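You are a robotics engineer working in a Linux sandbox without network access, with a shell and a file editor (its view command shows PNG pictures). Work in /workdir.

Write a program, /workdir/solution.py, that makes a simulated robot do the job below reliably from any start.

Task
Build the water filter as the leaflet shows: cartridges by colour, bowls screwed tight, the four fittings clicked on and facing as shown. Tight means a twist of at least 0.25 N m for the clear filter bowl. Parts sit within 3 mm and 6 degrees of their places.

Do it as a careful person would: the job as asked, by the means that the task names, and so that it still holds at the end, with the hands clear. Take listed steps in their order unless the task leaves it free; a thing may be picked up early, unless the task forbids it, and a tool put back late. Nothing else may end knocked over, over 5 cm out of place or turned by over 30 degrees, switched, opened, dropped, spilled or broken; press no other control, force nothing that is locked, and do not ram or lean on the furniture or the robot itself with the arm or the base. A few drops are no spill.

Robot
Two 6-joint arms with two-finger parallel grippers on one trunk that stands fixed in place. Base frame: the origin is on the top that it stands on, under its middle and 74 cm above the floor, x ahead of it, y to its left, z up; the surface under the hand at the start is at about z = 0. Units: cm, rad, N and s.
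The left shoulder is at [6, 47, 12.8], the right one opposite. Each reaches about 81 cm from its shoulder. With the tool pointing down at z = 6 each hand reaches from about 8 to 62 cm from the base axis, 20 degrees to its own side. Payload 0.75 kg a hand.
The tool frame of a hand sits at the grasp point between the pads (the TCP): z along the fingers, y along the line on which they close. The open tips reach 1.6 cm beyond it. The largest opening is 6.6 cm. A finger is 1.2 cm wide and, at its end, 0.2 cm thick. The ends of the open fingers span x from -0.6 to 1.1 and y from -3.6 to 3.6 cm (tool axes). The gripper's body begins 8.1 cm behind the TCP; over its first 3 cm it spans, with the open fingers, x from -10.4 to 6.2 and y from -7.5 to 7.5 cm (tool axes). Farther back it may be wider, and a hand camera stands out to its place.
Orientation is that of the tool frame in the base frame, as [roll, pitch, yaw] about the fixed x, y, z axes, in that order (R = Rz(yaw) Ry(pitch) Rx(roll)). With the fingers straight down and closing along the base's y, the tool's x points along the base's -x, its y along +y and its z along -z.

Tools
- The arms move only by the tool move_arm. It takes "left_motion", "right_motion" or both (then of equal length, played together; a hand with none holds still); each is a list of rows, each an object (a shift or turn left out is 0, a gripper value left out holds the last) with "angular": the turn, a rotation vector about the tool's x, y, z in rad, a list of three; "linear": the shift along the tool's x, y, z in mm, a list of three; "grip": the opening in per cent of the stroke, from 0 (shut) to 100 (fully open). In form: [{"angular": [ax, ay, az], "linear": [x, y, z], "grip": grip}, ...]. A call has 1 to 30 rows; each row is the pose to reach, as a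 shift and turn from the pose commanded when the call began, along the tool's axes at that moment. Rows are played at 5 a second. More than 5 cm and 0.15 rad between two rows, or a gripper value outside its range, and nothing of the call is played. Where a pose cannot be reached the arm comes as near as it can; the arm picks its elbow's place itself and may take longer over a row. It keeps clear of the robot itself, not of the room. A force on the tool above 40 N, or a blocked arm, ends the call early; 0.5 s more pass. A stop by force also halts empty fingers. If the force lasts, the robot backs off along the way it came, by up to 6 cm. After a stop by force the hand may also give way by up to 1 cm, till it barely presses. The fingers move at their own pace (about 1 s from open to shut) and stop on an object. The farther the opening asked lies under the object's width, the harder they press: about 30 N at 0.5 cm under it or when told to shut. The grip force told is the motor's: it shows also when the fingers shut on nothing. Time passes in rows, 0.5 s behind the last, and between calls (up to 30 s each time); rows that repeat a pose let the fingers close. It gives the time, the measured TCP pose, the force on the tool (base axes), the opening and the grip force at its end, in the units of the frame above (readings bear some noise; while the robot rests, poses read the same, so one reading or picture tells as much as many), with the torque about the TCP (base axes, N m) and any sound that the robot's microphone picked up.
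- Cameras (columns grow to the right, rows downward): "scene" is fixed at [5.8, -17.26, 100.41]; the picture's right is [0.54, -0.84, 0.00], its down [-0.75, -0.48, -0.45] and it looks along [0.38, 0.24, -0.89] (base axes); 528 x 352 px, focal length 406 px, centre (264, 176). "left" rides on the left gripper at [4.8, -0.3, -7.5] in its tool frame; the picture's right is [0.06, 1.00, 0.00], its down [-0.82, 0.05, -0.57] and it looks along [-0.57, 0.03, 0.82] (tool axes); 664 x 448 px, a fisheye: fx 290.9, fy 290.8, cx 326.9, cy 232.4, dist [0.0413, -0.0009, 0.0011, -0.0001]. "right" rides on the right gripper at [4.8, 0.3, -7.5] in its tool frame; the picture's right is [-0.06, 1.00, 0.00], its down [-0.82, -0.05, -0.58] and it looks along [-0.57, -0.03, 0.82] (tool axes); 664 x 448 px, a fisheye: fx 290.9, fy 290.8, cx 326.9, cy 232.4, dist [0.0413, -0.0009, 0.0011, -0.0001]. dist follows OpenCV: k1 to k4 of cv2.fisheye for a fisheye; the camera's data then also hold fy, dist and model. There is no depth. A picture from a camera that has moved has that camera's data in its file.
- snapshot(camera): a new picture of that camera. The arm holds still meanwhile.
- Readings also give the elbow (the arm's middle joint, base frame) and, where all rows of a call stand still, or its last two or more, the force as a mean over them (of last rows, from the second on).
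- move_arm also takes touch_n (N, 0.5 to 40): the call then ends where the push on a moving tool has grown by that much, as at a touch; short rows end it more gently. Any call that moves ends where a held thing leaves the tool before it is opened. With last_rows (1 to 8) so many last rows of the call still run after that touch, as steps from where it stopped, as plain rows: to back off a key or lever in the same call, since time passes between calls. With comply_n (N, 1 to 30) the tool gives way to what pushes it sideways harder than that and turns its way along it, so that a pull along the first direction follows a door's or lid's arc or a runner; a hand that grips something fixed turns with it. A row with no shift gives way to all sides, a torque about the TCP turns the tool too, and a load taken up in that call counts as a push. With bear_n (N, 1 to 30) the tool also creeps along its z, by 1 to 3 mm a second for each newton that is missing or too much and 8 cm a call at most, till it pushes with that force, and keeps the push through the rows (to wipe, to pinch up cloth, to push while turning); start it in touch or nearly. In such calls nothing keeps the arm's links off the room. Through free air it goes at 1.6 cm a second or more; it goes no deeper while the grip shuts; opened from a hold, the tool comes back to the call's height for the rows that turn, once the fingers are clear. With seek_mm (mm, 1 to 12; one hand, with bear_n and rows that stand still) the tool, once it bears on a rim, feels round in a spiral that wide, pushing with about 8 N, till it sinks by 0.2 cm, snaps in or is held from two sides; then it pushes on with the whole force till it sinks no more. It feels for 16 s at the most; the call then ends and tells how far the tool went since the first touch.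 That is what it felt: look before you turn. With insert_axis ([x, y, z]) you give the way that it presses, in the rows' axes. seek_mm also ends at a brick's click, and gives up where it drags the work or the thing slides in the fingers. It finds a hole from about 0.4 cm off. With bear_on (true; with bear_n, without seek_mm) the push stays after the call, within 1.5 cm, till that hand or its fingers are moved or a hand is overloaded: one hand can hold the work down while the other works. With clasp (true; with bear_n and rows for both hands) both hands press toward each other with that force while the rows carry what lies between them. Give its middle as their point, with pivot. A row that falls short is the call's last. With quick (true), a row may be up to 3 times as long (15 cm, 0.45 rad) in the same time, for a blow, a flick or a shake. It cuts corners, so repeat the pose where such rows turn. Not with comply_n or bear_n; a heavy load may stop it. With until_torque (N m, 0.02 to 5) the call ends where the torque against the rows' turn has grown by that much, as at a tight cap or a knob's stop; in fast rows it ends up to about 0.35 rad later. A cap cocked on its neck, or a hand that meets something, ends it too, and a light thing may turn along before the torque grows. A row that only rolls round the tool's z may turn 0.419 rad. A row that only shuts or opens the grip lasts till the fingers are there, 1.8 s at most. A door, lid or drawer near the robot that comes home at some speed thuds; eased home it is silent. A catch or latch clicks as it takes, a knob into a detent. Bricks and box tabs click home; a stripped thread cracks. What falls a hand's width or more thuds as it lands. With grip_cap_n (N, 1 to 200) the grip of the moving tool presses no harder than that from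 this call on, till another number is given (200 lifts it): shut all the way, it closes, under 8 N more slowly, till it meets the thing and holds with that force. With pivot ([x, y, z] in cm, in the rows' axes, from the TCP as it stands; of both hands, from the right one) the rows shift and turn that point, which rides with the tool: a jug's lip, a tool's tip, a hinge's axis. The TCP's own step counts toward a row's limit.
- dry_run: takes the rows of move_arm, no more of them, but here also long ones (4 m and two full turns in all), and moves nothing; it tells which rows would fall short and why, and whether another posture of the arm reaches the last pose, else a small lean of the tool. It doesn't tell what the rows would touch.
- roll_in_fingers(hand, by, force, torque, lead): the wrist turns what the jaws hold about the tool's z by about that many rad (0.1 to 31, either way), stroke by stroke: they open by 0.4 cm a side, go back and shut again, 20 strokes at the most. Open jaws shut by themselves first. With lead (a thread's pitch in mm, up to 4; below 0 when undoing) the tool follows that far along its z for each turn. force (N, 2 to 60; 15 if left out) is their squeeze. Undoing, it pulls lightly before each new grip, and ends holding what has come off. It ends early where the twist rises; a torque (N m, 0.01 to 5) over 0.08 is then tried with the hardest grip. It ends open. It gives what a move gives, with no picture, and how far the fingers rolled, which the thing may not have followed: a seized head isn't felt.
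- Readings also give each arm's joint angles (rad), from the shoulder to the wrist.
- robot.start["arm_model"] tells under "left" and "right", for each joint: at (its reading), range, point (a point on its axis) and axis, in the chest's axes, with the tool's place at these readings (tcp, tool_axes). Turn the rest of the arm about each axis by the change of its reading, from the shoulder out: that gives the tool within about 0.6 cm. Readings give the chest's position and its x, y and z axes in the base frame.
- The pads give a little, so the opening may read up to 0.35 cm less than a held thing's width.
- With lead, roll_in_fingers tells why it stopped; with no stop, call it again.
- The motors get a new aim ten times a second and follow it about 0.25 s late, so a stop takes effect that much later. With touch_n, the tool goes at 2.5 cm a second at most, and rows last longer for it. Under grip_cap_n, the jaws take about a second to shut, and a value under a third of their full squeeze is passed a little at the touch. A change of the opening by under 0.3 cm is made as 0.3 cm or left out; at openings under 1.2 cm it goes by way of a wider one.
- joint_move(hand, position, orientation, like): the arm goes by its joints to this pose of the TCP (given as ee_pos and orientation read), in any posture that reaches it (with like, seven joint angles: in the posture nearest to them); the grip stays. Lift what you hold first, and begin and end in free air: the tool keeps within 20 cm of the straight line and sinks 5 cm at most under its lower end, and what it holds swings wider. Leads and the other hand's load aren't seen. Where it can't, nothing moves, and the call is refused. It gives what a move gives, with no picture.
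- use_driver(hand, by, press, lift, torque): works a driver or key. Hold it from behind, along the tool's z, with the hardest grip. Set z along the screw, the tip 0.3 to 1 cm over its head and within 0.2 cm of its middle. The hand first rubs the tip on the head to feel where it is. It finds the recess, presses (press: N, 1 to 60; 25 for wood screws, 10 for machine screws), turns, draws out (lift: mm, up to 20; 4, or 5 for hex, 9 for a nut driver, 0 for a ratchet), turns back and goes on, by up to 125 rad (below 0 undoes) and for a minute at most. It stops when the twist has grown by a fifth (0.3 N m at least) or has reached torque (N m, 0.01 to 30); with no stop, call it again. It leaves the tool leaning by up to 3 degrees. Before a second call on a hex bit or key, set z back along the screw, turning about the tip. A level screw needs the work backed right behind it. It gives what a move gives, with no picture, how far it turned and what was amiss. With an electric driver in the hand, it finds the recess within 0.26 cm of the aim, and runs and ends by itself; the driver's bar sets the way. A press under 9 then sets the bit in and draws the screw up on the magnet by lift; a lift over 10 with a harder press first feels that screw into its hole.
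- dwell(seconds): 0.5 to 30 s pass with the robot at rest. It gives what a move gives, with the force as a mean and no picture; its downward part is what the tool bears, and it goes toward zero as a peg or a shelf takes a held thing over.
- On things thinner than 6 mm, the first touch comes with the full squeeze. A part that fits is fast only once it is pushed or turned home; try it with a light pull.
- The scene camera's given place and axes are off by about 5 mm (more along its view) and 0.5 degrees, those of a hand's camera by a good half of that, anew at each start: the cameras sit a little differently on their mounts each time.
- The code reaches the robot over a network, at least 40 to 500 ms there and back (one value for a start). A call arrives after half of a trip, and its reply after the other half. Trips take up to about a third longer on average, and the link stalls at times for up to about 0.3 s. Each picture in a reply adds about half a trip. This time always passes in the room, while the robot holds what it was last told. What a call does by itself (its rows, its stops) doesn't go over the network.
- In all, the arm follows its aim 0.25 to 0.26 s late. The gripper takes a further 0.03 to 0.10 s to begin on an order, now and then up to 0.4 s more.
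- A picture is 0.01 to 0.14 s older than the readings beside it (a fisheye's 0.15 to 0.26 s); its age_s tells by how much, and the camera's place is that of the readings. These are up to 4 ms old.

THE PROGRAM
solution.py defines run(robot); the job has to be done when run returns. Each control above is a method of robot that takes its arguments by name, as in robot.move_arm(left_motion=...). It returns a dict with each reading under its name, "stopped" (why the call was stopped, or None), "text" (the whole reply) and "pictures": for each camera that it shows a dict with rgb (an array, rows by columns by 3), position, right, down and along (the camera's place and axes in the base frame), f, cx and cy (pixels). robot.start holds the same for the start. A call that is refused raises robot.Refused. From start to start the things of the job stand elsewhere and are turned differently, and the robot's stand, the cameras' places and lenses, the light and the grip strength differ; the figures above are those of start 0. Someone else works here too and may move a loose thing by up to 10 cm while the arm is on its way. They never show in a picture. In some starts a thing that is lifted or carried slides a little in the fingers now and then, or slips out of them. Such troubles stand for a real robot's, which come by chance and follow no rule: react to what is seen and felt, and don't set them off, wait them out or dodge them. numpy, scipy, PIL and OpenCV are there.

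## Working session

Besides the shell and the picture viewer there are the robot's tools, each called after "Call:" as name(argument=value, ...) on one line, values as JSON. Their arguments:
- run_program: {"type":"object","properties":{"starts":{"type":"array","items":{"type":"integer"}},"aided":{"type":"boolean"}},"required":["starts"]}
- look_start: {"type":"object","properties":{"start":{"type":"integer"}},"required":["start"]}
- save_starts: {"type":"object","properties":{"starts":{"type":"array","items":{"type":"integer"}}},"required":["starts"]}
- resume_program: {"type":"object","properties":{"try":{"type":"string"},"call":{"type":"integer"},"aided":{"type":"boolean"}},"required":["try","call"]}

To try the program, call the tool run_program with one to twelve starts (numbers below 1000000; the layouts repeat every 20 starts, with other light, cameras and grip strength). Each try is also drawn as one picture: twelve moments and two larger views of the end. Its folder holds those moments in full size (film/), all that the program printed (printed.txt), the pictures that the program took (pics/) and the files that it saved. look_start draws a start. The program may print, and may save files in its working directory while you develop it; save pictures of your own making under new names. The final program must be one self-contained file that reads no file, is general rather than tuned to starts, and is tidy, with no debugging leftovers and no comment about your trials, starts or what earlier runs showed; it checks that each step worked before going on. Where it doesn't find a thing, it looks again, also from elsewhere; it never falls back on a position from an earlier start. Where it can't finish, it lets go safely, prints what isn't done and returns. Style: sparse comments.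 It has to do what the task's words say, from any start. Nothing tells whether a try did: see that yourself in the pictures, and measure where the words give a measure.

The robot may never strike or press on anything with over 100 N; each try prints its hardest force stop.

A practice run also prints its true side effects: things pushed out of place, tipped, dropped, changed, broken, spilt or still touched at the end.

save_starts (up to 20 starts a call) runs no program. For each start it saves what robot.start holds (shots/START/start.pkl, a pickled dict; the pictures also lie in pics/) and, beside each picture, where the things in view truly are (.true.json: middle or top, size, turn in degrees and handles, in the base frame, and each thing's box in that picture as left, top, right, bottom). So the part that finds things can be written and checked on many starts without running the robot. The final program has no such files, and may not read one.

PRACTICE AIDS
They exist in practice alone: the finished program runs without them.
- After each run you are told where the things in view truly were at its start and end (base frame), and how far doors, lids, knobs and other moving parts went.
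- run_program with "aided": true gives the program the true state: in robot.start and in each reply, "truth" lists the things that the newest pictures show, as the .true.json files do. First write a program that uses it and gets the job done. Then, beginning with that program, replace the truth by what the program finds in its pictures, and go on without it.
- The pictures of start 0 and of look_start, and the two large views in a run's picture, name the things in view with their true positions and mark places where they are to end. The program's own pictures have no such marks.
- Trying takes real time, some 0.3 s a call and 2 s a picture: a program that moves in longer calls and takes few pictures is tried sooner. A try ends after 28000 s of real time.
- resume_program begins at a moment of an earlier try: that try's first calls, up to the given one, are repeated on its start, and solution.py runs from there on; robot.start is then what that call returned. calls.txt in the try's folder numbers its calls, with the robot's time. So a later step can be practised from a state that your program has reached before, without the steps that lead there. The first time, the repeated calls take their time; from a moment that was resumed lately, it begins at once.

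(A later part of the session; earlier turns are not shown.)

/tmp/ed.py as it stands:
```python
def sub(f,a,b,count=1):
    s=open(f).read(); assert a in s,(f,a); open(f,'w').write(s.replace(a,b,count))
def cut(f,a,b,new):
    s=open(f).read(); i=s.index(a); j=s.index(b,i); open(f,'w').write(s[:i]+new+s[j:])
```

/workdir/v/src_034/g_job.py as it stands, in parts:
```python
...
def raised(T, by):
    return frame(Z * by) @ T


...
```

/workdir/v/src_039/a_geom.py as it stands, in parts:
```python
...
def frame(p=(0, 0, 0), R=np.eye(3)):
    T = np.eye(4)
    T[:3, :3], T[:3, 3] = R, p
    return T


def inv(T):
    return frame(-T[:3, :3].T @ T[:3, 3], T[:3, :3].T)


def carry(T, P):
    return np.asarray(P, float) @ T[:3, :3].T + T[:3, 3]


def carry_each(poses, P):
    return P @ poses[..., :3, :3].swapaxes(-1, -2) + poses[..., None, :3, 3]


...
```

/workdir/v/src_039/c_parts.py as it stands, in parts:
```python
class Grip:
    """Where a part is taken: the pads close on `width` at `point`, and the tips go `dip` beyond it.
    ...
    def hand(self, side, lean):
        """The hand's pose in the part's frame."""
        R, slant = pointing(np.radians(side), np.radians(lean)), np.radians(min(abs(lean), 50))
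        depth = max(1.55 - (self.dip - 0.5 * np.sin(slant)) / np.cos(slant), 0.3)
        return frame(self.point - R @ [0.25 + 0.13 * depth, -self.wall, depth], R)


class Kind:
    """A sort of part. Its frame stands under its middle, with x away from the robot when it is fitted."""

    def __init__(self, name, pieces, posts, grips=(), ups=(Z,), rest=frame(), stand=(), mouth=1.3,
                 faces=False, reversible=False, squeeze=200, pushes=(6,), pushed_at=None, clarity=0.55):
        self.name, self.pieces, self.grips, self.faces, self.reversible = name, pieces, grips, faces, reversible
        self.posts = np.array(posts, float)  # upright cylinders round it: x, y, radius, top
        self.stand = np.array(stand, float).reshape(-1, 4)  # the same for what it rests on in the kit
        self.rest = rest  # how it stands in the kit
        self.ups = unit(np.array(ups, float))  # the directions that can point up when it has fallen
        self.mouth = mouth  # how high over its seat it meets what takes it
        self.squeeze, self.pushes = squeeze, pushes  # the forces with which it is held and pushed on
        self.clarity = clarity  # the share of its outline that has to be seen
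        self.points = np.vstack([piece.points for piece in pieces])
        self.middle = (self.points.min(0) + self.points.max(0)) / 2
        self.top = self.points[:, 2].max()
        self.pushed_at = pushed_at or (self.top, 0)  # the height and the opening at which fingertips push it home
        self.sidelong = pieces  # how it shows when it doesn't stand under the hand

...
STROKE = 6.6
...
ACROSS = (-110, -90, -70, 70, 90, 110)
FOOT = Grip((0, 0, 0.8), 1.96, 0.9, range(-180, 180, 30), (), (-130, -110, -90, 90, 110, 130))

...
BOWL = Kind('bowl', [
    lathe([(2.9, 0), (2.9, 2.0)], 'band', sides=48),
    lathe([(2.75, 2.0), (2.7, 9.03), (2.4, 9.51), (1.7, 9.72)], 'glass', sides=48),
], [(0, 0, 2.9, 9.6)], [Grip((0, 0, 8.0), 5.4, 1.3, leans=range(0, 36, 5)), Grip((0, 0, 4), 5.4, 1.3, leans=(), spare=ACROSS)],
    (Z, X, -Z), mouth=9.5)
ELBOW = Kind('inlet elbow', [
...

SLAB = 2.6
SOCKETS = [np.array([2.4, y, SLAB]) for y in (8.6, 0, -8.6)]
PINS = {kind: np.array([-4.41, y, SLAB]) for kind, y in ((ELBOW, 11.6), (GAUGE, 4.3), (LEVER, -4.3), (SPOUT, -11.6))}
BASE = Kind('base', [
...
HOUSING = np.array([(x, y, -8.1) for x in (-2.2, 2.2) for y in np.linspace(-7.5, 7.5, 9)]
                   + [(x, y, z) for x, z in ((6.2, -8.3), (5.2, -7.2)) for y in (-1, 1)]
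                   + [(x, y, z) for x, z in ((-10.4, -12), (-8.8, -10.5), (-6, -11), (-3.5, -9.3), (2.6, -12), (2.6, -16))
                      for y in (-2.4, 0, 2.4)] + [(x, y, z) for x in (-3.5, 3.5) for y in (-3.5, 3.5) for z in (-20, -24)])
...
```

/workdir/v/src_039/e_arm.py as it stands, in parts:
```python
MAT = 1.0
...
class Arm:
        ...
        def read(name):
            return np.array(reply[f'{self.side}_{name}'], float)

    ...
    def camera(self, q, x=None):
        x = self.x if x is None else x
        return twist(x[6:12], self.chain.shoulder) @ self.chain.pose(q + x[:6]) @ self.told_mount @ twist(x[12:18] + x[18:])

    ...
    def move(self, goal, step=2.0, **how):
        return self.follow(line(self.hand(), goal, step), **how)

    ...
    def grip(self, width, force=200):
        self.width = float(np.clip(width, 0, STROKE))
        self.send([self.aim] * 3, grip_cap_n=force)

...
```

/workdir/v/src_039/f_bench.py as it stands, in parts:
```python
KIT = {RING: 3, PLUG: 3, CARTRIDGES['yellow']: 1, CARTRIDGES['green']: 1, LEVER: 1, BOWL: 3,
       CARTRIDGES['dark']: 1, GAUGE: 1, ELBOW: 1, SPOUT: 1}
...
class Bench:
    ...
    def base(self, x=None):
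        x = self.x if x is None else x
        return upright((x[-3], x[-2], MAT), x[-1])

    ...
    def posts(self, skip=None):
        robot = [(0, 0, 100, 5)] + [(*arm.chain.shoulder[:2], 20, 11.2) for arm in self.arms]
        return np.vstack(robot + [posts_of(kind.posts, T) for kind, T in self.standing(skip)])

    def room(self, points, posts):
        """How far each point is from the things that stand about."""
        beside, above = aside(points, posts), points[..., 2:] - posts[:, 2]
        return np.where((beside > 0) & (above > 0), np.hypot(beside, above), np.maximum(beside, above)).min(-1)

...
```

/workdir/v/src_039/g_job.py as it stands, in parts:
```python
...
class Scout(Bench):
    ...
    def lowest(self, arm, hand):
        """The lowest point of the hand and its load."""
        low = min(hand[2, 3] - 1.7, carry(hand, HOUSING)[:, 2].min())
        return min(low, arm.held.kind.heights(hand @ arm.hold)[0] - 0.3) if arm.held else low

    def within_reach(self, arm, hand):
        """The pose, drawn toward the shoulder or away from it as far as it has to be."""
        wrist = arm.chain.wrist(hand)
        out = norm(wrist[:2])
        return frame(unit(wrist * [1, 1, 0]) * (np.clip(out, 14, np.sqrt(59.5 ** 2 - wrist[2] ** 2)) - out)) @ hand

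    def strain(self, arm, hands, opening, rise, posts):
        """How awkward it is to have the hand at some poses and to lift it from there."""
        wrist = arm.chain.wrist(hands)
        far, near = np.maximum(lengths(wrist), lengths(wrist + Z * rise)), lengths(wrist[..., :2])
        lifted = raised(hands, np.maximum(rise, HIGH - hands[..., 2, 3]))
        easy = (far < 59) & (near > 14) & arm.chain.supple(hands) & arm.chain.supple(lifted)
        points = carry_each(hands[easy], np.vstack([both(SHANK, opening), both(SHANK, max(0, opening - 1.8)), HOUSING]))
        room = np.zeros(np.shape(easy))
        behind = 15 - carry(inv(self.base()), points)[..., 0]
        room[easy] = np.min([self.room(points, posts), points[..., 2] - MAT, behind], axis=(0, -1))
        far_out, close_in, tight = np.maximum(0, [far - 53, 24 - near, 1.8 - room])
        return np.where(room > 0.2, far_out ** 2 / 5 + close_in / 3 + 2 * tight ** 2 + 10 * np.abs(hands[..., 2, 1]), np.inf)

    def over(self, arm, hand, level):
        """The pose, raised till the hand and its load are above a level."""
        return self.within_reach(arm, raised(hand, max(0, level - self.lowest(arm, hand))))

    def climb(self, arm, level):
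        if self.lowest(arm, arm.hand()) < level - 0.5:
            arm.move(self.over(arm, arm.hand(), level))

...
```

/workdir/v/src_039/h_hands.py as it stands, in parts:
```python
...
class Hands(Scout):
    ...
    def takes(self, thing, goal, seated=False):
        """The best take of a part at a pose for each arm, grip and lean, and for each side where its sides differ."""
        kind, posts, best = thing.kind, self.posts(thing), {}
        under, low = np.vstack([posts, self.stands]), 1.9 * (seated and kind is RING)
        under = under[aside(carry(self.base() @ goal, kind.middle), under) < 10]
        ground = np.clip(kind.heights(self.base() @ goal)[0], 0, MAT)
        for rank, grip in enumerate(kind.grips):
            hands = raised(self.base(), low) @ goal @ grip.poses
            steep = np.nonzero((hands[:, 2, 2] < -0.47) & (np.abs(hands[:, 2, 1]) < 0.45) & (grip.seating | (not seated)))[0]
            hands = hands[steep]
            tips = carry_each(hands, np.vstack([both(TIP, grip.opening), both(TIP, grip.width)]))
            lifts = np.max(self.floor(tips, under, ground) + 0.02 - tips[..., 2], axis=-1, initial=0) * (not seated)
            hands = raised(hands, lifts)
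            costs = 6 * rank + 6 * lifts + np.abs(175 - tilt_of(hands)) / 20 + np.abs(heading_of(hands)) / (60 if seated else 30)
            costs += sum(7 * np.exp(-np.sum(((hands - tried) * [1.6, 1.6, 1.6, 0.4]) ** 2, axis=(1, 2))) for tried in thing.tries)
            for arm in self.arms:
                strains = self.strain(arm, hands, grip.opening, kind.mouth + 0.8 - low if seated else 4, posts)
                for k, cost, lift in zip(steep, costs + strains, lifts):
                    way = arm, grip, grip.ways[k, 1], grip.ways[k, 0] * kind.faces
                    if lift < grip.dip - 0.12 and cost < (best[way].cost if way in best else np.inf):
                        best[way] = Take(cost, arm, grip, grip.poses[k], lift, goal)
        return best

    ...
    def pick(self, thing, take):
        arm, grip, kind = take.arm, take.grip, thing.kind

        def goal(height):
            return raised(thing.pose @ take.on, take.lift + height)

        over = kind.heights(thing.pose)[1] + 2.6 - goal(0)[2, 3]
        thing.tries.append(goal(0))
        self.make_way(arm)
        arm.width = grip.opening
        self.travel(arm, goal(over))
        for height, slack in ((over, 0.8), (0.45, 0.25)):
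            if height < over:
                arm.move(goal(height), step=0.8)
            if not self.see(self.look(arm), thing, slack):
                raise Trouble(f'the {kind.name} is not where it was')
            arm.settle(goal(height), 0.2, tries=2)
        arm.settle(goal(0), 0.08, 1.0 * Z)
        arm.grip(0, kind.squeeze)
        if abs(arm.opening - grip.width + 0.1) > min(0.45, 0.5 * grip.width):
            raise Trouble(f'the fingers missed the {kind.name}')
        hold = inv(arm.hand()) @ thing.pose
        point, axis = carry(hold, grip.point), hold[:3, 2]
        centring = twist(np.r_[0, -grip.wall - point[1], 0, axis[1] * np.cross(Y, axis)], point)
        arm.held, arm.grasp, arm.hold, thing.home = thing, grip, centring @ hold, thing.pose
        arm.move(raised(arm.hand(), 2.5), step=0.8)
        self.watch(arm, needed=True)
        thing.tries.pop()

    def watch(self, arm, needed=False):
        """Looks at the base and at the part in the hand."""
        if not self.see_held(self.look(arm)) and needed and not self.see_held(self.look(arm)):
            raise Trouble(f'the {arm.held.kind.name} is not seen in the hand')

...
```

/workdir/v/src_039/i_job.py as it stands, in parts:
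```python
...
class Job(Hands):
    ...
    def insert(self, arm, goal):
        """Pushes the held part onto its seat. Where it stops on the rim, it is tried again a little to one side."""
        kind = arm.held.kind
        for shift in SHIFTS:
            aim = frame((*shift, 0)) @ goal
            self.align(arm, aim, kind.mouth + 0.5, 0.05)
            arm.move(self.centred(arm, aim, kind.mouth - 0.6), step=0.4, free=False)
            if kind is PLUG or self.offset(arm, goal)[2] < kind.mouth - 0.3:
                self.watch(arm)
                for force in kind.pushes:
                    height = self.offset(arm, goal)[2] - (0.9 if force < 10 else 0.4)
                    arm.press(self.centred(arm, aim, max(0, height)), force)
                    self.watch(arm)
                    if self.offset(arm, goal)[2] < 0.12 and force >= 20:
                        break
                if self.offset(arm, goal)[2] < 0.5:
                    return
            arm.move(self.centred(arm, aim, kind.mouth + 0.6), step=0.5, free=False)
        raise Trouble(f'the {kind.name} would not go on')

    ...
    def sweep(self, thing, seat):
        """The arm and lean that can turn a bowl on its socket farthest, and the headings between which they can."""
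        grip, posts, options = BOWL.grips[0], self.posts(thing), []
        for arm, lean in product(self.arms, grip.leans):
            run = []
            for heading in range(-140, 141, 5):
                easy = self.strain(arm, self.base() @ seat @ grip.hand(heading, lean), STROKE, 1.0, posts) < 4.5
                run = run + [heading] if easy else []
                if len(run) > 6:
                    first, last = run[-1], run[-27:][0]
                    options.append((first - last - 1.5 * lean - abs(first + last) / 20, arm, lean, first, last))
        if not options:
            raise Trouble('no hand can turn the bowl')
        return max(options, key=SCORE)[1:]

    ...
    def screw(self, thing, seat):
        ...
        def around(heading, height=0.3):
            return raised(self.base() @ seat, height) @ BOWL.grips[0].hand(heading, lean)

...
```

```bash
cd /workdir; python3 - <<'E'
exec(open('/tmp/ed.py').read())
f='src/c_parts.py'
sub(f,"""        return frame(self.point - R @ [0.25 + 0.13 * depth, -self.wall, depth], R)
""","""        return frame(self.point - R @ [0.25 + 0.13 * depth, -self.wall, depth], R)

    def clears(self, points):
        \"\"\"In which of the ways a part stays off the gripper's body and its camera.\"\"\"
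        P = carry_each(np.linalg.inv(self.poses), points)
        return np.all(P[..., 2] > np.where(P[..., 0] > 2, -5.5, -7.6), axis=1)
""")
sub(f,"""        self.top = self.points[:, 2].max()
""","""        self.top = self.points[:, 2].max()
        self.clear = {grip: grip.clears(self.points) for grip in grips}
""")
sub(f,"""FOOT = Grip(""","""TWIST = Grip((0, 0, 8.0), 5.4, 1.3, leans=range(0, 36, 5), spare=())
FOOT = Grip(""")
sub(f,"""[Grip((0, 0, 8.0), 5.4, 1.3, leans=range(0, 36, 5)), Grip((0, 0, 4), 5.4, 1.3, leans=(), spare=ACROSS)],
    (Z, X, -Z), mouth=9.5)""","""
    [Grip((0, 0, 6.4), 5.4, 1.3, leans=range(0, 41, 5)), Grip((0, 0, 3.8), 5.4, 1.3, leans=(), spare=(-130, *ACROSS, 130)), TWIST],
    (Z, X, -Z), mouth=9.5)""")
sub(f,"[(0, 0, 2.9, 9.6)], \n","[(0, 0, 2.9, 9.6)],\n")
sub(f,"SLAB = 2.6\n","SLAB = 2.6\nCOUNTER_FRONT, COUNTER_TOP, COUNTER_THINGS = 11.5, 14.0, 15.0  # the worktop behind the table, in the base's frame\n")
f='src/g_job.py'
sub(f,"""        behind = 15 - carry(inv(self.base()), points)[..., 0]
        room[easy] = np.min([self.room(points, posts), points[..., 2] - MAT, behind], axis=(0, -1))
""","""        x, _, z = np.moveaxis(carry(inv(self.base()), points), -1, 0)
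        counter = np.minimum(np.maximum(COUNTER_FRONT - x, z - COUNTER_TOP), COUNTER_THINGS - x)
        room[easy] = np.min([self.room(points, posts), z, counter], axis=(0, -1))
""")
cut(f,"    def over(self","    def climb","""    def over(self, arm, hand, level):
        \"\"\"The pose, raised till the hand and its load are above a level and the gripper's body clears the counter.\"\"\"
        hand = raised(hand, max(0, level - self.lowest(arm, hand)))
        x, _, z = carry(inv(self.base()) @ hand, HOUSING).T
        return self.within_reach(arm, raised(hand, np.max(COUNTER_TOP + 1.2 - z[x > COUNTER_FRONT - 0.2], initial=0)))

""")
f='src/h_hands.py'
sub(f,"""            steep = np.nonzero((hands[:, 2, 2] < -0.47) & (np.abs(hands[:, 2, 1]) < 0.45) & (grip.seating | (not seated)))[0]
""","""            allowed = kind.clear[grip] & (grip.seating | (not seated))
            steep = np.nonzero(allowed & (hands[:, 2, 2] < -0.47) & (np.abs(hands[:, 2, 1]) < 0.45))[0]
""")
sub(f,"""        arm.move(raised(arm.hand(), 2.5), step=0.8)
        self.watch(arm, needed=True)
""","""        arm.move(raised(arm.hand(), 2.5), step=0.8)
        beyond = carry(inv(self.base()) @ thing.pose, kind.points)[:, 0].max() - COUNTER_FRONT + 1
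        if beyond > 0:
            arm.move(frame(-beyond * X) @ arm.hand(), step=0.8)
        self.watch(arm, needed=True)
""")
f='src/i_job.py'
sub(f,"grip, posts, options = BOWL.grips[0], self.posts(thing), []\n        for arm, lean in product(self.arms, grip.leans):","posts, options = self.posts(thing), []\n        for arm, lean in product(self.arms, TWIST.leans):")
sub(f,"seat @ grip.hand(heading, lean), STROKE","seat @ TWIST.hand(heading, lean), STROKE")
sub(f,"BOWL.grips[0].hand(heading, lean)","TWIST.hand(heading, lean)")
sub(f,"[2] < 0.12 and force >= 20","[2] < 0.05 and force >= 20")
E
head -12 dev/vis.py | cut -c1-200; cat dev/build.py; python3 - <<'E'
import sys; sys.path.insert(0,'/workdir/dev')
from show import *
for k in KIT: print(k.name,[(int(m.sum()),len(m),sorted({int(x) for x in g.ways[~m,1]})) for g,m in k.clear.items()])
E
```

```text
import sys; sys.path.insert(0,'/workdir/dev')
from data import *
import glob,json,time
for _f in sorted(glob.glob('/workdir/src/*.py')): exec(compile(open(_f).read(),_f,'exec'))
def draw(view,items,scale=2,crop=None,flip=True):
    im=cv2.resize(view.rgb.astype(np.uint8),None,fx=scale,fy=scale,interpolation=cv2.INTER_CUBIC)
    for e in items:
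        for i,u in enumerate(e.uv):
            cv2.circle(im,tuple(np.round(((u+.5)*scale-.5)*8).astype(int)),6,(0,255,255),-1,cv2.LINE_AA,3)
            if hasattr(e,'found') and e.sure[i]>0.3: cv2.circle(im,tuple(np.round(((e.found[i]+.5)*scale-.5)*8).astype(int)),5,(255,0,255),-1,cv2.LINE_AA,3)
    if flip: im=im[::-1,::-1]
    if crop: im=im[int(crop[1]*scale):int(crop[3]*scale),int(crop[0]*scale):int(crop[2]*scale)]
"""build.py [dev scripts] [checkpoint.pkl]: joins src/*.py (and dev scripts) into solution.py"""
import sys, glob, base64, zlib, pickle
parts=[open(f).read().strip('\n') for f in sorted(glob.glob('/workdir/src/*.py'))]
for f in sys.argv[1:]:
    if f.endswith('.pkl'):
        parts.append('RESUME = %r'%base64.b64encode(zlib.compress(open(f,'rb').read())).decode()); print('resume at call',pickle.load(open(f,'rb'))['n'])
    else: parts.append(open(f).read().strip('\n'))
open('/workdir/solution.py','w').write('\n\n\n'.join(parts)+'\n')
compile(open('/workdir/solution.py').read(),'solution.py','exec')
seal ring [(576, 576, [])]
end plug [(1152, 1152, []), (972, 972, [])]
yellow cartridge [(1152, 1152, []), (216, 216, [])]
green cartridge [(1152, 1152, []), (216, 216, [])]
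lever [(74, 74, []), (54, 54, []), (72, 72, [])]
bowl [(1080, 1116, [130]), (288, 288, []), (288, 288, [])]
black cartridge [(1152, 1152, []), (216, 216, [])]
gauge [(74, 74, []), (54, 54, []), (72, 72, [])]
inlet elbow [(74, 74, []), (72, 72, [])]
spout [(2, 3, [-15]), (44, 44, []), (72, 72, [])]
```

```bash
cd /workdir && ls && wc -l src/*
```

```text
dev
pics
runs
shots
solution.py
src
start0
v
   83 src/a_geom.py
  341 src/b_vision.py
  178 src/c_parts.py
   68 src/d_chain.py
  221 src/e_arm.py
  230 src/f_bench.py
  158 src/g_job.py
  160 src/h_hands.py
  236 src/i_job.py
 1675 total
```

```bash
cd /workdir && cat src/h_hands*
```

```text
SPINS = [upright((0, 0, 0), np.radians(a)) for a in range(-180, 180, 15)]
Take = namedtuple('Take', 'cost arm grip on lift goal')


def easiest(takes, *ends):
    """Of some takes, the one that leads most easily to one of the ends; it gets that end's goal."""
    options = [(take.cost + end[way].cost, take, end[way]) for end in ends for way, take in takes.items() if way in end]
    if options:
        cost, take, end = min(options, key=SCORE)
        return take._replace(cost=cost, goal=end.goal @ end.on @ inv(take.on))


class Hands(Scout):
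    """Takes parts up and carries them. A take has the hand `on` its part, and the part's `goal` in the base's frame."""

    def takes(self, thing, goal, seated=False):
        """The best take of a part at a pose for each arm, grip and lean, and for each side where its sides differ."""
        kind, posts, best = thing.kind, self.posts(thing), {}
        under, low = np.vstack([posts, self.stands]), 1.9 * (seated and kind is RING)
        under = under[aside(carry(self.base() @ goal, kind.middle), under) < 10]
        ground = np.clip(kind.heights(self.base() @ goal)[0], 0, MAT)
        for rank, grip in enumerate(kind.grips):
            hands = raised(self.base(), low) @ goal @ grip.poses
            allowed = kind.clear[grip] & (grip.seating | (not seated))
            steep = np.nonzero(allowed & (hands[:, 2, 2] < -0.47) & (np.abs(hands[:, 2, 1]) < 0.45))[0]
            hands = hands[steep]
            tips = carry_each(hands, np.vstack([both(TIP, grip.opening), both(TIP, grip.width)]))
            lifts = np.max(self.floor(tips, under, ground) + 0.02 - tips[..., 2], axis=-1, initial=0) * (not seated)
            hands = raised(hands, lifts)
            costs = 6 * rank + 6 * lifts + np.abs(175 - tilt_of(hands)) / 20 + np.abs(heading_of(hands)) / (60 if seated else 30)
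            costs += sum(7 * np.exp(-np.sum(((hands - tried) * [1.6, 1.6, 1.6, 0.4]) ** 2, axis=(1, 2))) for tried in thing.tries)
            for arm in self.arms:
                strains = self.strain(arm, hands, grip.opening, kind.mouth + 0.8 - low if seated else 4, posts)
                for k, cost, lift in zip(steep, costs + strains, lifts):
                    way = arm, grip, grip.ways[k, 1], grip.ways[k, 0] * kind.faces
                    if lift < grip.dip - 0.12 and cost < (best[way].cost if way in best else np.inf):
                        best[way] = Take(cost, arm, grip, grip.poses[k], lift, goal)
        return best

    def rests(self, thing, seat):
        """Where a part can be put down on its way, and what that costs. The spout stands only on its pin."""
        kind, base, posts = thing.kind, self.base(), np.vstack([self.posts(thing), self.stands])
        for strip in range(-28, 29, 8):
            spots = np.array([[x, y + strip, 0] for x in np.arange(-14, 5, 0.5) for y in np.arange(-4, 4, 0.5)])
            spot = spots[np.argmax(np.minimum(self.room(carry(base, spots), posts), 4.6) - 0.01 * np.abs(spots[:, 0] + 10))]
            for rest in (kind.laid(R, spot) for R in kind.falls()):
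                room = self.room(carry(base @ rest, kind.points[::3]) * [1, 1, 0] + MAT * Z, posts).min()
                if room > 0.3:
                    yield rest, 4 + 2 * max(0, 1.2 - room) + tilt_of(rest) / 30
        yield from ((seat @ spin, 6) for spin in SPINS if kind is SPOUT and abs(heading_of(spin)) < 125)

    def plan(self, thing, seat):
        """The first take on the easiest way to a seat. That way may lead over rests; its last carry counts threefold."""
        takes, seatings = self.takes(thing, inv(self.base()) @ thing.pose), self.takes(thing, seat, seated=True)

        def onward(takes, stops):
            direct = easiest(takes, seatings)
            options = direct and direct._replace(cost=3 * direct.cost), easiest(takes, stops)
            return min(filter(None, options), key=lambda take: take.cost, default=None)

        stops, best = {}, onward(takes, {})
        if best and best.cost < (21 if thing.kind is BOWL or tilt_of(thing.pose) > 30 else 42):
            return best
        rests = [(self.takes(thing, rest), cost) for rest, cost in self.rests(thing, seat)]
        for there, cost in 3 * rests:
            then = onward(there, stops)
            for way, take in there.items() if then else ():
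                if way not in stops or take.cost + cost + then.cost < stops[way].cost:
                    stops[way] = take._replace(cost=take.cost + cost + then.cost)
        return onward(takes, stops)

    def pick(self, thing, take):
        arm, grip, kind = take.arm, take.grip, thing.kind

        def goal(height):
            return raised(thing.pose @ take.on, take.lift + height)

        over = kind.heights(thing.pose)[1] + 2.6 - goal(0)[2, 3]
        thing.tries.append(goal(0))
        self.make_way(arm)
        arm.width = grip.opening
        self.travel(arm, goal(over))
        for height, slack in ((over, 0.8), (0.45, 0.25)):
            if height < over:
                arm.move(goal(height), step=0.8)
            if not self.see(self.look(arm), thing, slack):
                raise Trouble(f'the {kind.name} is not where it was')
            arm.settle(goal(height), 0.2, tries=2)
        arm.settle(goal(0), 0.08, 1.0 * Z)
        arm.grip(0, kind.squeeze)
        if abs(arm.opening - grip.width + 0.1) > min(0.45, 0.5 * grip.width):
            raise Trouble(f'the fingers missed the {kind.name}')
        hold = inv(arm.hand()) @ thing.pose
        point, axis = carry(hold, grip.point), hold[:3, 2]
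        centring = twist(np.r_[0, -grip.wall - point[1], 0, axis[1] * np.cross(Y, axis)], point)
        arm.held, arm.grasp, arm.hold, thing.home = thing, grip, centring @ hold, thing.pose
        arm.move(raised(arm.hand(), 2.5), step=0.8)
        beyond = carry(inv(self.base()) @ thing.pose, kind.points)[:, 0].max() - COUNTER_FRONT + 1
        if beyond > 0:
            arm.move(frame(-beyond * X) @ arm.hand(), step=0.8)
        self.watch(arm, needed=True)
        thing.tries.pop()

    def watch(self, arm, needed=False):
        """Looks at the base and at the part in the hand."""
        if not self.see_held(self.look(arm)) and needed and not self.see_held(self.look(arm)):
            raise Trouble(f'the {arm.held.kind.name} is not seen in the hand')

    def offset(self, arm, goal):
        """How far the held part is from a goal."""
        return (inv(self.base()) @ arm.hand() @ arm.hold - goal)[:3, 3]

    def centred(self, arm, goal, height):
        """The hand's pose that holds its part straight over a goal."""
        return raised(self.base() @ goal, height) @ inv(arm.hold)

    def align(self, arm, goal, height, within):
        """Brings the held part over its goal by sight."""
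        for patience in (1, 1, 1.5, 2, 2.5, 3):
            self.watch(arm, needed=True)
            if self.strain(arm, self.centred(arm, goal, height), arm.grasp.width, 0, self.posts()) == np.inf:
                raise Trouble(f'the {arm.held.kind.name} has slid too far in the fingers')
            off = self.offset(arm, goal) - height * Z
            close = norm(off[:2]) < 0.25 and abs(off[2]) < 0.5
            if arm.settle(self.centred(arm, goal, height), patience * within, arm.hold[:3, 3]) and close:
                return
        raise Trouble(f'the {arm.held.kind.name} would not line up')

    def set_down(self, arm, goal):
        """Stands the held part on the mat or on its holder."""
        for height, move in ((5.5, self.travel), (1.6, Arm.move)):
            move(arm, self.centred(arm, goal, height))
            self.watch(arm)
            arm.settle(self.centred(arm, goal, height), 0.08, arm.hold[:3, 3])
        arm.move(self.centred(arm, goal, 0.5), step=0.5, free=False)
        arm.press(self.centred(arm, goal, 0), 3)
        self.watch(arm)
        self.leave(arm, self.release(arm))

    def release(self, arm):
        thing = arm.let_go()
        arm.grip(arm.grasp.opening - 0.3)
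        return thing

    def leave(self, arm, thing):
        """Lifts the open hand off a part."""
        hand = arm.hand()
        arm.move(raised(hand, max(thing.kind.heights(thing.pose)[1] + 2.6 - hand[2, 3], 1)), step=0.8)

    def free_hands(self):
        """Puts back what is held, opens the fingers and lifts them clear."""
        for arm in self.arms:
            if arm.held:
                with suppress(Trouble):
                    self.set_down(arm, inv(self.base()) @ arm.held.pose)
            if arm.held:
                self.release(arm)
            if self.lowest(arm, arm.hand()) < HIGH - 2.2:
                arm.grip(arm.opening + 1.2)
                self.climb(arm, HIGH - 1.7)
```

```bash
cd /workdir && cat src/i_job*
```

```text
SHIFTS = ((0, 0), (0, 0), (-0.2, 0), (0.2, 0), (0, 0.2), (0, -0.2), (-0.4, 0), (0.4, 0))
SEATED = np.array([0.15, 0.15, 0.3, 0.03, 0.03, 0.08])
TIGHT = 0.4


class Job(Hands):
    """Builds the filter."""

    def seatings(self, thing, seat):
        """The ways in which a part may sit on its seat; a ring may hang on the rim of its socket."""
        return perches(self.base() @ seat, 0.68, 0.26) if thing.kind is RING else [self.base() @ seat]

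    def review(self, arm, thing, seat):
        """Looks how a part that was let go sits on its seat, and takes the hand off it."""
        def seen():
            view = self.look(arm)
            thing.place(self.base() @ seat, SEATED)
            return self.see(view, thing, 0.05, self.seatings(thing, seat))

        near = thing.kind is not SPOUT and seen()
        self.leave(arm, thing)
        if not (near or seen()):
            raise Trouble(f'the {thing.kind.name} is not seen on its seat')

    def insert(self, arm, goal):
        """Pushes the held part onto its seat. Where it stops on the rim, it is tried again a little to one side."""
        kind = arm.held.kind
        for shift in SHIFTS:
            aim = frame((*shift, 0)) @ goal
            self.align(arm, aim, kind.mouth + 0.5, 0.05)
            arm.move(self.centred(arm, aim, kind.mouth - 0.6), step=0.4, free=False)
            if kind is PLUG or self.offset(arm, goal)[2] < kind.mouth - 0.3:
                self.watch(arm)
                for force in kind.pushes:
                    height = self.offset(arm, goal)[2] - (0.9 if force < 10 else 0.4)
                    arm.press(self.centred(arm, aim, max(0, height)), force)
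                    self.watch(arm)
                    if self.offset(arm, goal)[2] < 0.05 and force >= 20:
                        break
                if self.offset(arm, goal)[2] < 0.5:
                    return
            arm.move(self.centred(arm, aim, kind.mouth + 0.6), step=0.5, free=False)
        raise Trouble(f'the {kind.name} would not go on')

    def place(self, arm, goal):
        kind = arm.held.kind
        self.travel(arm, self.centred(arm, goal, kind.mouth + 1.3))
        if kind is RING:
            self.align(arm, goal, kind.mouth + 0.5, 0.05)
        elif kind is BOWL:
            self.align(arm, goal, kind.mouth + 0.3, 0.15)
            arm.move(self.centred(arm, goal, 2.1), step=1.0)
            self.align(arm, goal, 1.6, 0.05)
            for force in (2, 6):
                arm.press(self.centred(arm, goal, 0.5), force)
                self.watch(arm)
        else:
            self.insert(arm, goal)
        self.review(arm, self.release(arm), goal)

    def touch(self, thing, point, opening, yaw=0.0):
        """Brings fingertips over a point in the base's frame; gives the arm and its pose for a shift and turn at that point."""
        grip, posts, options = thing.kind.grips[0], self.posts(thing), []
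        for side, lean in grip.ways[grip.seating]:
            R, edge = pointing(np.radians(side), np.radians(lean)), np.clip(lean / 5 + 1, -1, 1)
            tip = np.array([0.45 + 0.35 * edge, 0, 1.51 + 0.04 * edge])
            on = frame(point - R @ tip, R)
            options += [(self.strain(arm, self.base() @ on, opening, 3, posts) + abs(side) / 60 + abs(lean - grip.leans[0]) / 10
                         + norm(gap(arm.hand(), self.base() @ on)[:3]) / 30, arm, tip, on) for arm in self.arms]
        cost, arm, tip, on = min(options, key=SCORE)
        if cost == np.inf:
            raise Trouble(f'no hand can press on the {thing.kind.name}')

        def touching(shift, yaw=yaw):
            return self.base() @ twist(np.r_[shift, 0, 0, yaw], point) @ on

        over = thing.kind.heights(thing.pose)[1] - MAT - point[2] + 1.2
        self.make_way(arm)
        arm.width = opening
        self.travel(arm, touching(over * Z))
        if thing.kind is SPOUT:
            self.look(arm)
            arm.settle(touching(over * Z), 0.15, tip, tries=2)
            arm.move(touching(0.9 * Z), step=0.8)
        self.look(arm)
        arm.settle(touching((0.45 if thing.kind is SPOUT else 0.9) * Z), 0.06, tip)
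        return arm, touching

    def push_ring(self, thing, seat):
        """Pushes the high side of a ring down and off the rim of its socket."""
        T = inv(self.base()) @ thing.pose
        out = -unit(T[:3, 2] * [1, 1, 0] + 0.1 * (T - seat)[:3, 3] * [1, 1, 0])
        high = carry(T, 2.62 * unit(out @ T[:3, :3] * [1, 1, 0]) + 0.48 * Z)
        arm, touching = self.touch(thing, high - 0.08 * out, 0)
        arm.press(touching(0.25 * out - 0.7 * Z), 4)
        arm.move(touching(0.25 * out + 1.0 * Z), step=0.5, free=False)
        arm.grip(3)
        self.review(arm, thing, seat)

    def push_home(self, thing, seat):
        """Pushes on a part with the fingertips. The spout is held lightly meanwhile, turned to face as it should."""
        kind, off = thing.kind, inv(self.base() @ seat) @ thing.pose
        height, opening = kind.pushed_at
        above = np.clip(off[2, 3], 0, 0.2) if kind is SPOUT else off[2, 3]
        arm, touching = self.touch(thing, carry(seat, (height + above) * Z), opening, np.radians(heading_of(off)) * (kind is SPOUT))
        if kind is SPOUT:
            arm.pinch()
            arm.move(touching(0.4 * Z, 0), free=False)
        for force in (14, 22, 30):
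            arm.press(touching(min(0.1 - above, 0) * Z, 0), force)
            if arm.snapped:
                break
        if kind is not SPOUT:
            arm.move(touching(0.9 * Z), step=0.5, free=False)
        arm.grip(kind.grips[0].opening)
        self.review(arm, thing, seat)

    def sweep(self, thing, seat):
        """The arm and lean that can turn a bowl on its socket farthest, and the headings between which they can."""
        posts, options = self.posts(thing), []
        for arm, lean in product(self.arms, TWIST.leans):
            run = []
            for heading in range(-140, 141, 5):
                easy = self.strain(arm, self.base() @ seat @ TWIST.hand(heading, lean), STROKE, 1.0, posts) < 4.5
                run = run + [heading] if easy else []
                if len(run) > 6:
                    first, last = run[-1], run[-27:][0]
                    options.append((first - last - 1.5 * lean - abs(first + last) / 20, arm, lean, first, last))
        if not options:
            raise Trouble('no hand can turn the bowl')
        return max(options, key=SCORE)[1:]

    def stroke(self, arm, seat, degrees, step):
        """Turns the gripped bowl clockwise about its axis; tells whether its twist stopped the hand."""
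        start, axis = arm.hand(), carry(self.base() @ seat, (0, 0, 0))
        angles = np.linspace(0, -np.radians(degrees), int(degrees / step) + 2)[1:]
        aims, _, _ = arm.course([twist(np.r_[0, 0, 0, 0, 0, a], axis) @ start for a in angles])
        arm.send([aim + arm.give(aim, 5) for aim in aims + aims[-1:]], until_torque=TIGHT)
        return 'torque' in arm.stopped

    def screw(self, thing, seat):
        """Turns a bowl till it resists, and then once more, slowly and with a new grip."""
        arm, lean, first, last = self.sweep(thing, seat)

        def around(heading, height=0.3):
            return raised(self.base() @ seat, height) @ TWIST.hand(heading, lean)

        self.make_way(arm)
        arm.width = STROKE
        self.travel(arm, self.within_reach(arm, around(first, 4.7)))
        self.look(arm)
        arm.settle(self.within_reach(arm, around(first, 4.7)), 0.15, tries=2)
        arm.move(around(first), step=0.8)
        idle, resists = 0.27, False
        for _ in range(int(1500 / (first - last)) + 3):
            arm.grip(0)
            if abs(arm.opening - 5.3) > 0.45:
                raise Trouble('the fingers missed the bowl')
            slowly = resists
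            resists = self.stroke(arm, seat, 10, 0.5 if slowly else 5) or arm.torque[2] > idle + 0.3
            tight = slowly and resists
            if not resists:
                idle = min(idle, arm.torque[2])
                resists = self.stroke(arm, seat, first - last - 10, 5)
            arm.relax()
            arm.grip(STROKE)
            if tight:
                break
            self.look(arm)
            arm.regain()
            now = heading_of(inv(self.base()) @ arm.hand())
            arm.follow([around(h) for h in np.linspace(now, first, int(abs(first - now) / 7) + 2)])
        self.review(arm, thing, seat)
        thing.fast = tight and (inv(self.base() @ seat) @ thing.pose)[2, 3] < 0.25

    def advance(self, thing, seat):
        """Does what a part needs next, going by how it lies; tells when it needs nothing more."""
        kind, off = thing.kind, inv(self.base() @ seat) @ thing.pose
        beside, height, tilt, turned = norm(off[:2, 3]), off[2, 3], tilt_of(off), abs(heading_of(off)) * kind.faces
        if kind.faces and beside < 0.8:
            thing.fast = self.left.snapped or self.right.snapped
        if thing.fast or kind is not BOWL and not kind.faces and beside < 0.3 and abs(height) < 0.2 and tilt < 5:
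            return True
        if kind is RING and beside < 0.9 and abs(height) < 1.8:
            self.push_ring(thing, seat)
        elif beside < 0.8 and abs(height) < (1.0 if kind is BOWL else kind.mouth - 0.4) and tilt < 10 and turned < (15 if kind is SPOUT else 2.7):
            (self.screw if kind is BOWL else self.push_home)(thing, seat)
        else:
            take = self.plan(thing, seat)
            if not take:
                raise Trouble(f'no hand can take the {kind.name} to its place')
            self.pick(thing, take)
            (self.place if norm(gap(take.goal, seat)[:3]) < 0.1 else self.set_down)(take.arm, take.goal)
        return False

    def fit(self, kind, seat):
        parts = [t for t in self.things if t.kind is kind and t.seat is None]
        if not parts:
            raise Trouble(f'no {kind.name} was found')
        thing = min(parts, key=lambda t: norm(t.pose[:2, 3] - self.base()[:2, 3]))
        self.left.snapped = self.right.snapped = False
        for _ in range(20):
            try:
                if thing.lost:
                    self.free_hands()
                    if not self.refind(thing, self.seatings(thing, seat)):
                        break
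                if self.advance(thing, seat):
                    return self.fix(thing, seat)
            except Trouble as trouble:
                print(f'Trying again: {trouble}.')
                thing.lost = True
        raise Trouble(f'the {kind.name} could not be fitted')

    def to_do(self):
        return [step for step in STEPS if not any(thing.seat is step[1] for thing in self.things)]

    def finish(self):
        with suppress(Trouble):
            self.free_hands()
        for arm in self.arms:
            with suppress(Trouble):
                self.park(arm)
        for kind, _, place in self.to_do():
            print(f'Not done: the {kind.name} on {place}.')


def run(robot):
    job = Job(robot)
    try:
        job.prepare()
        for kind, seat, _ in job.to_do():
            job.fit(kind, seat)
    except Trouble as trouble:
        print(f'Stopped: {trouble}.')
    job.finish()
```

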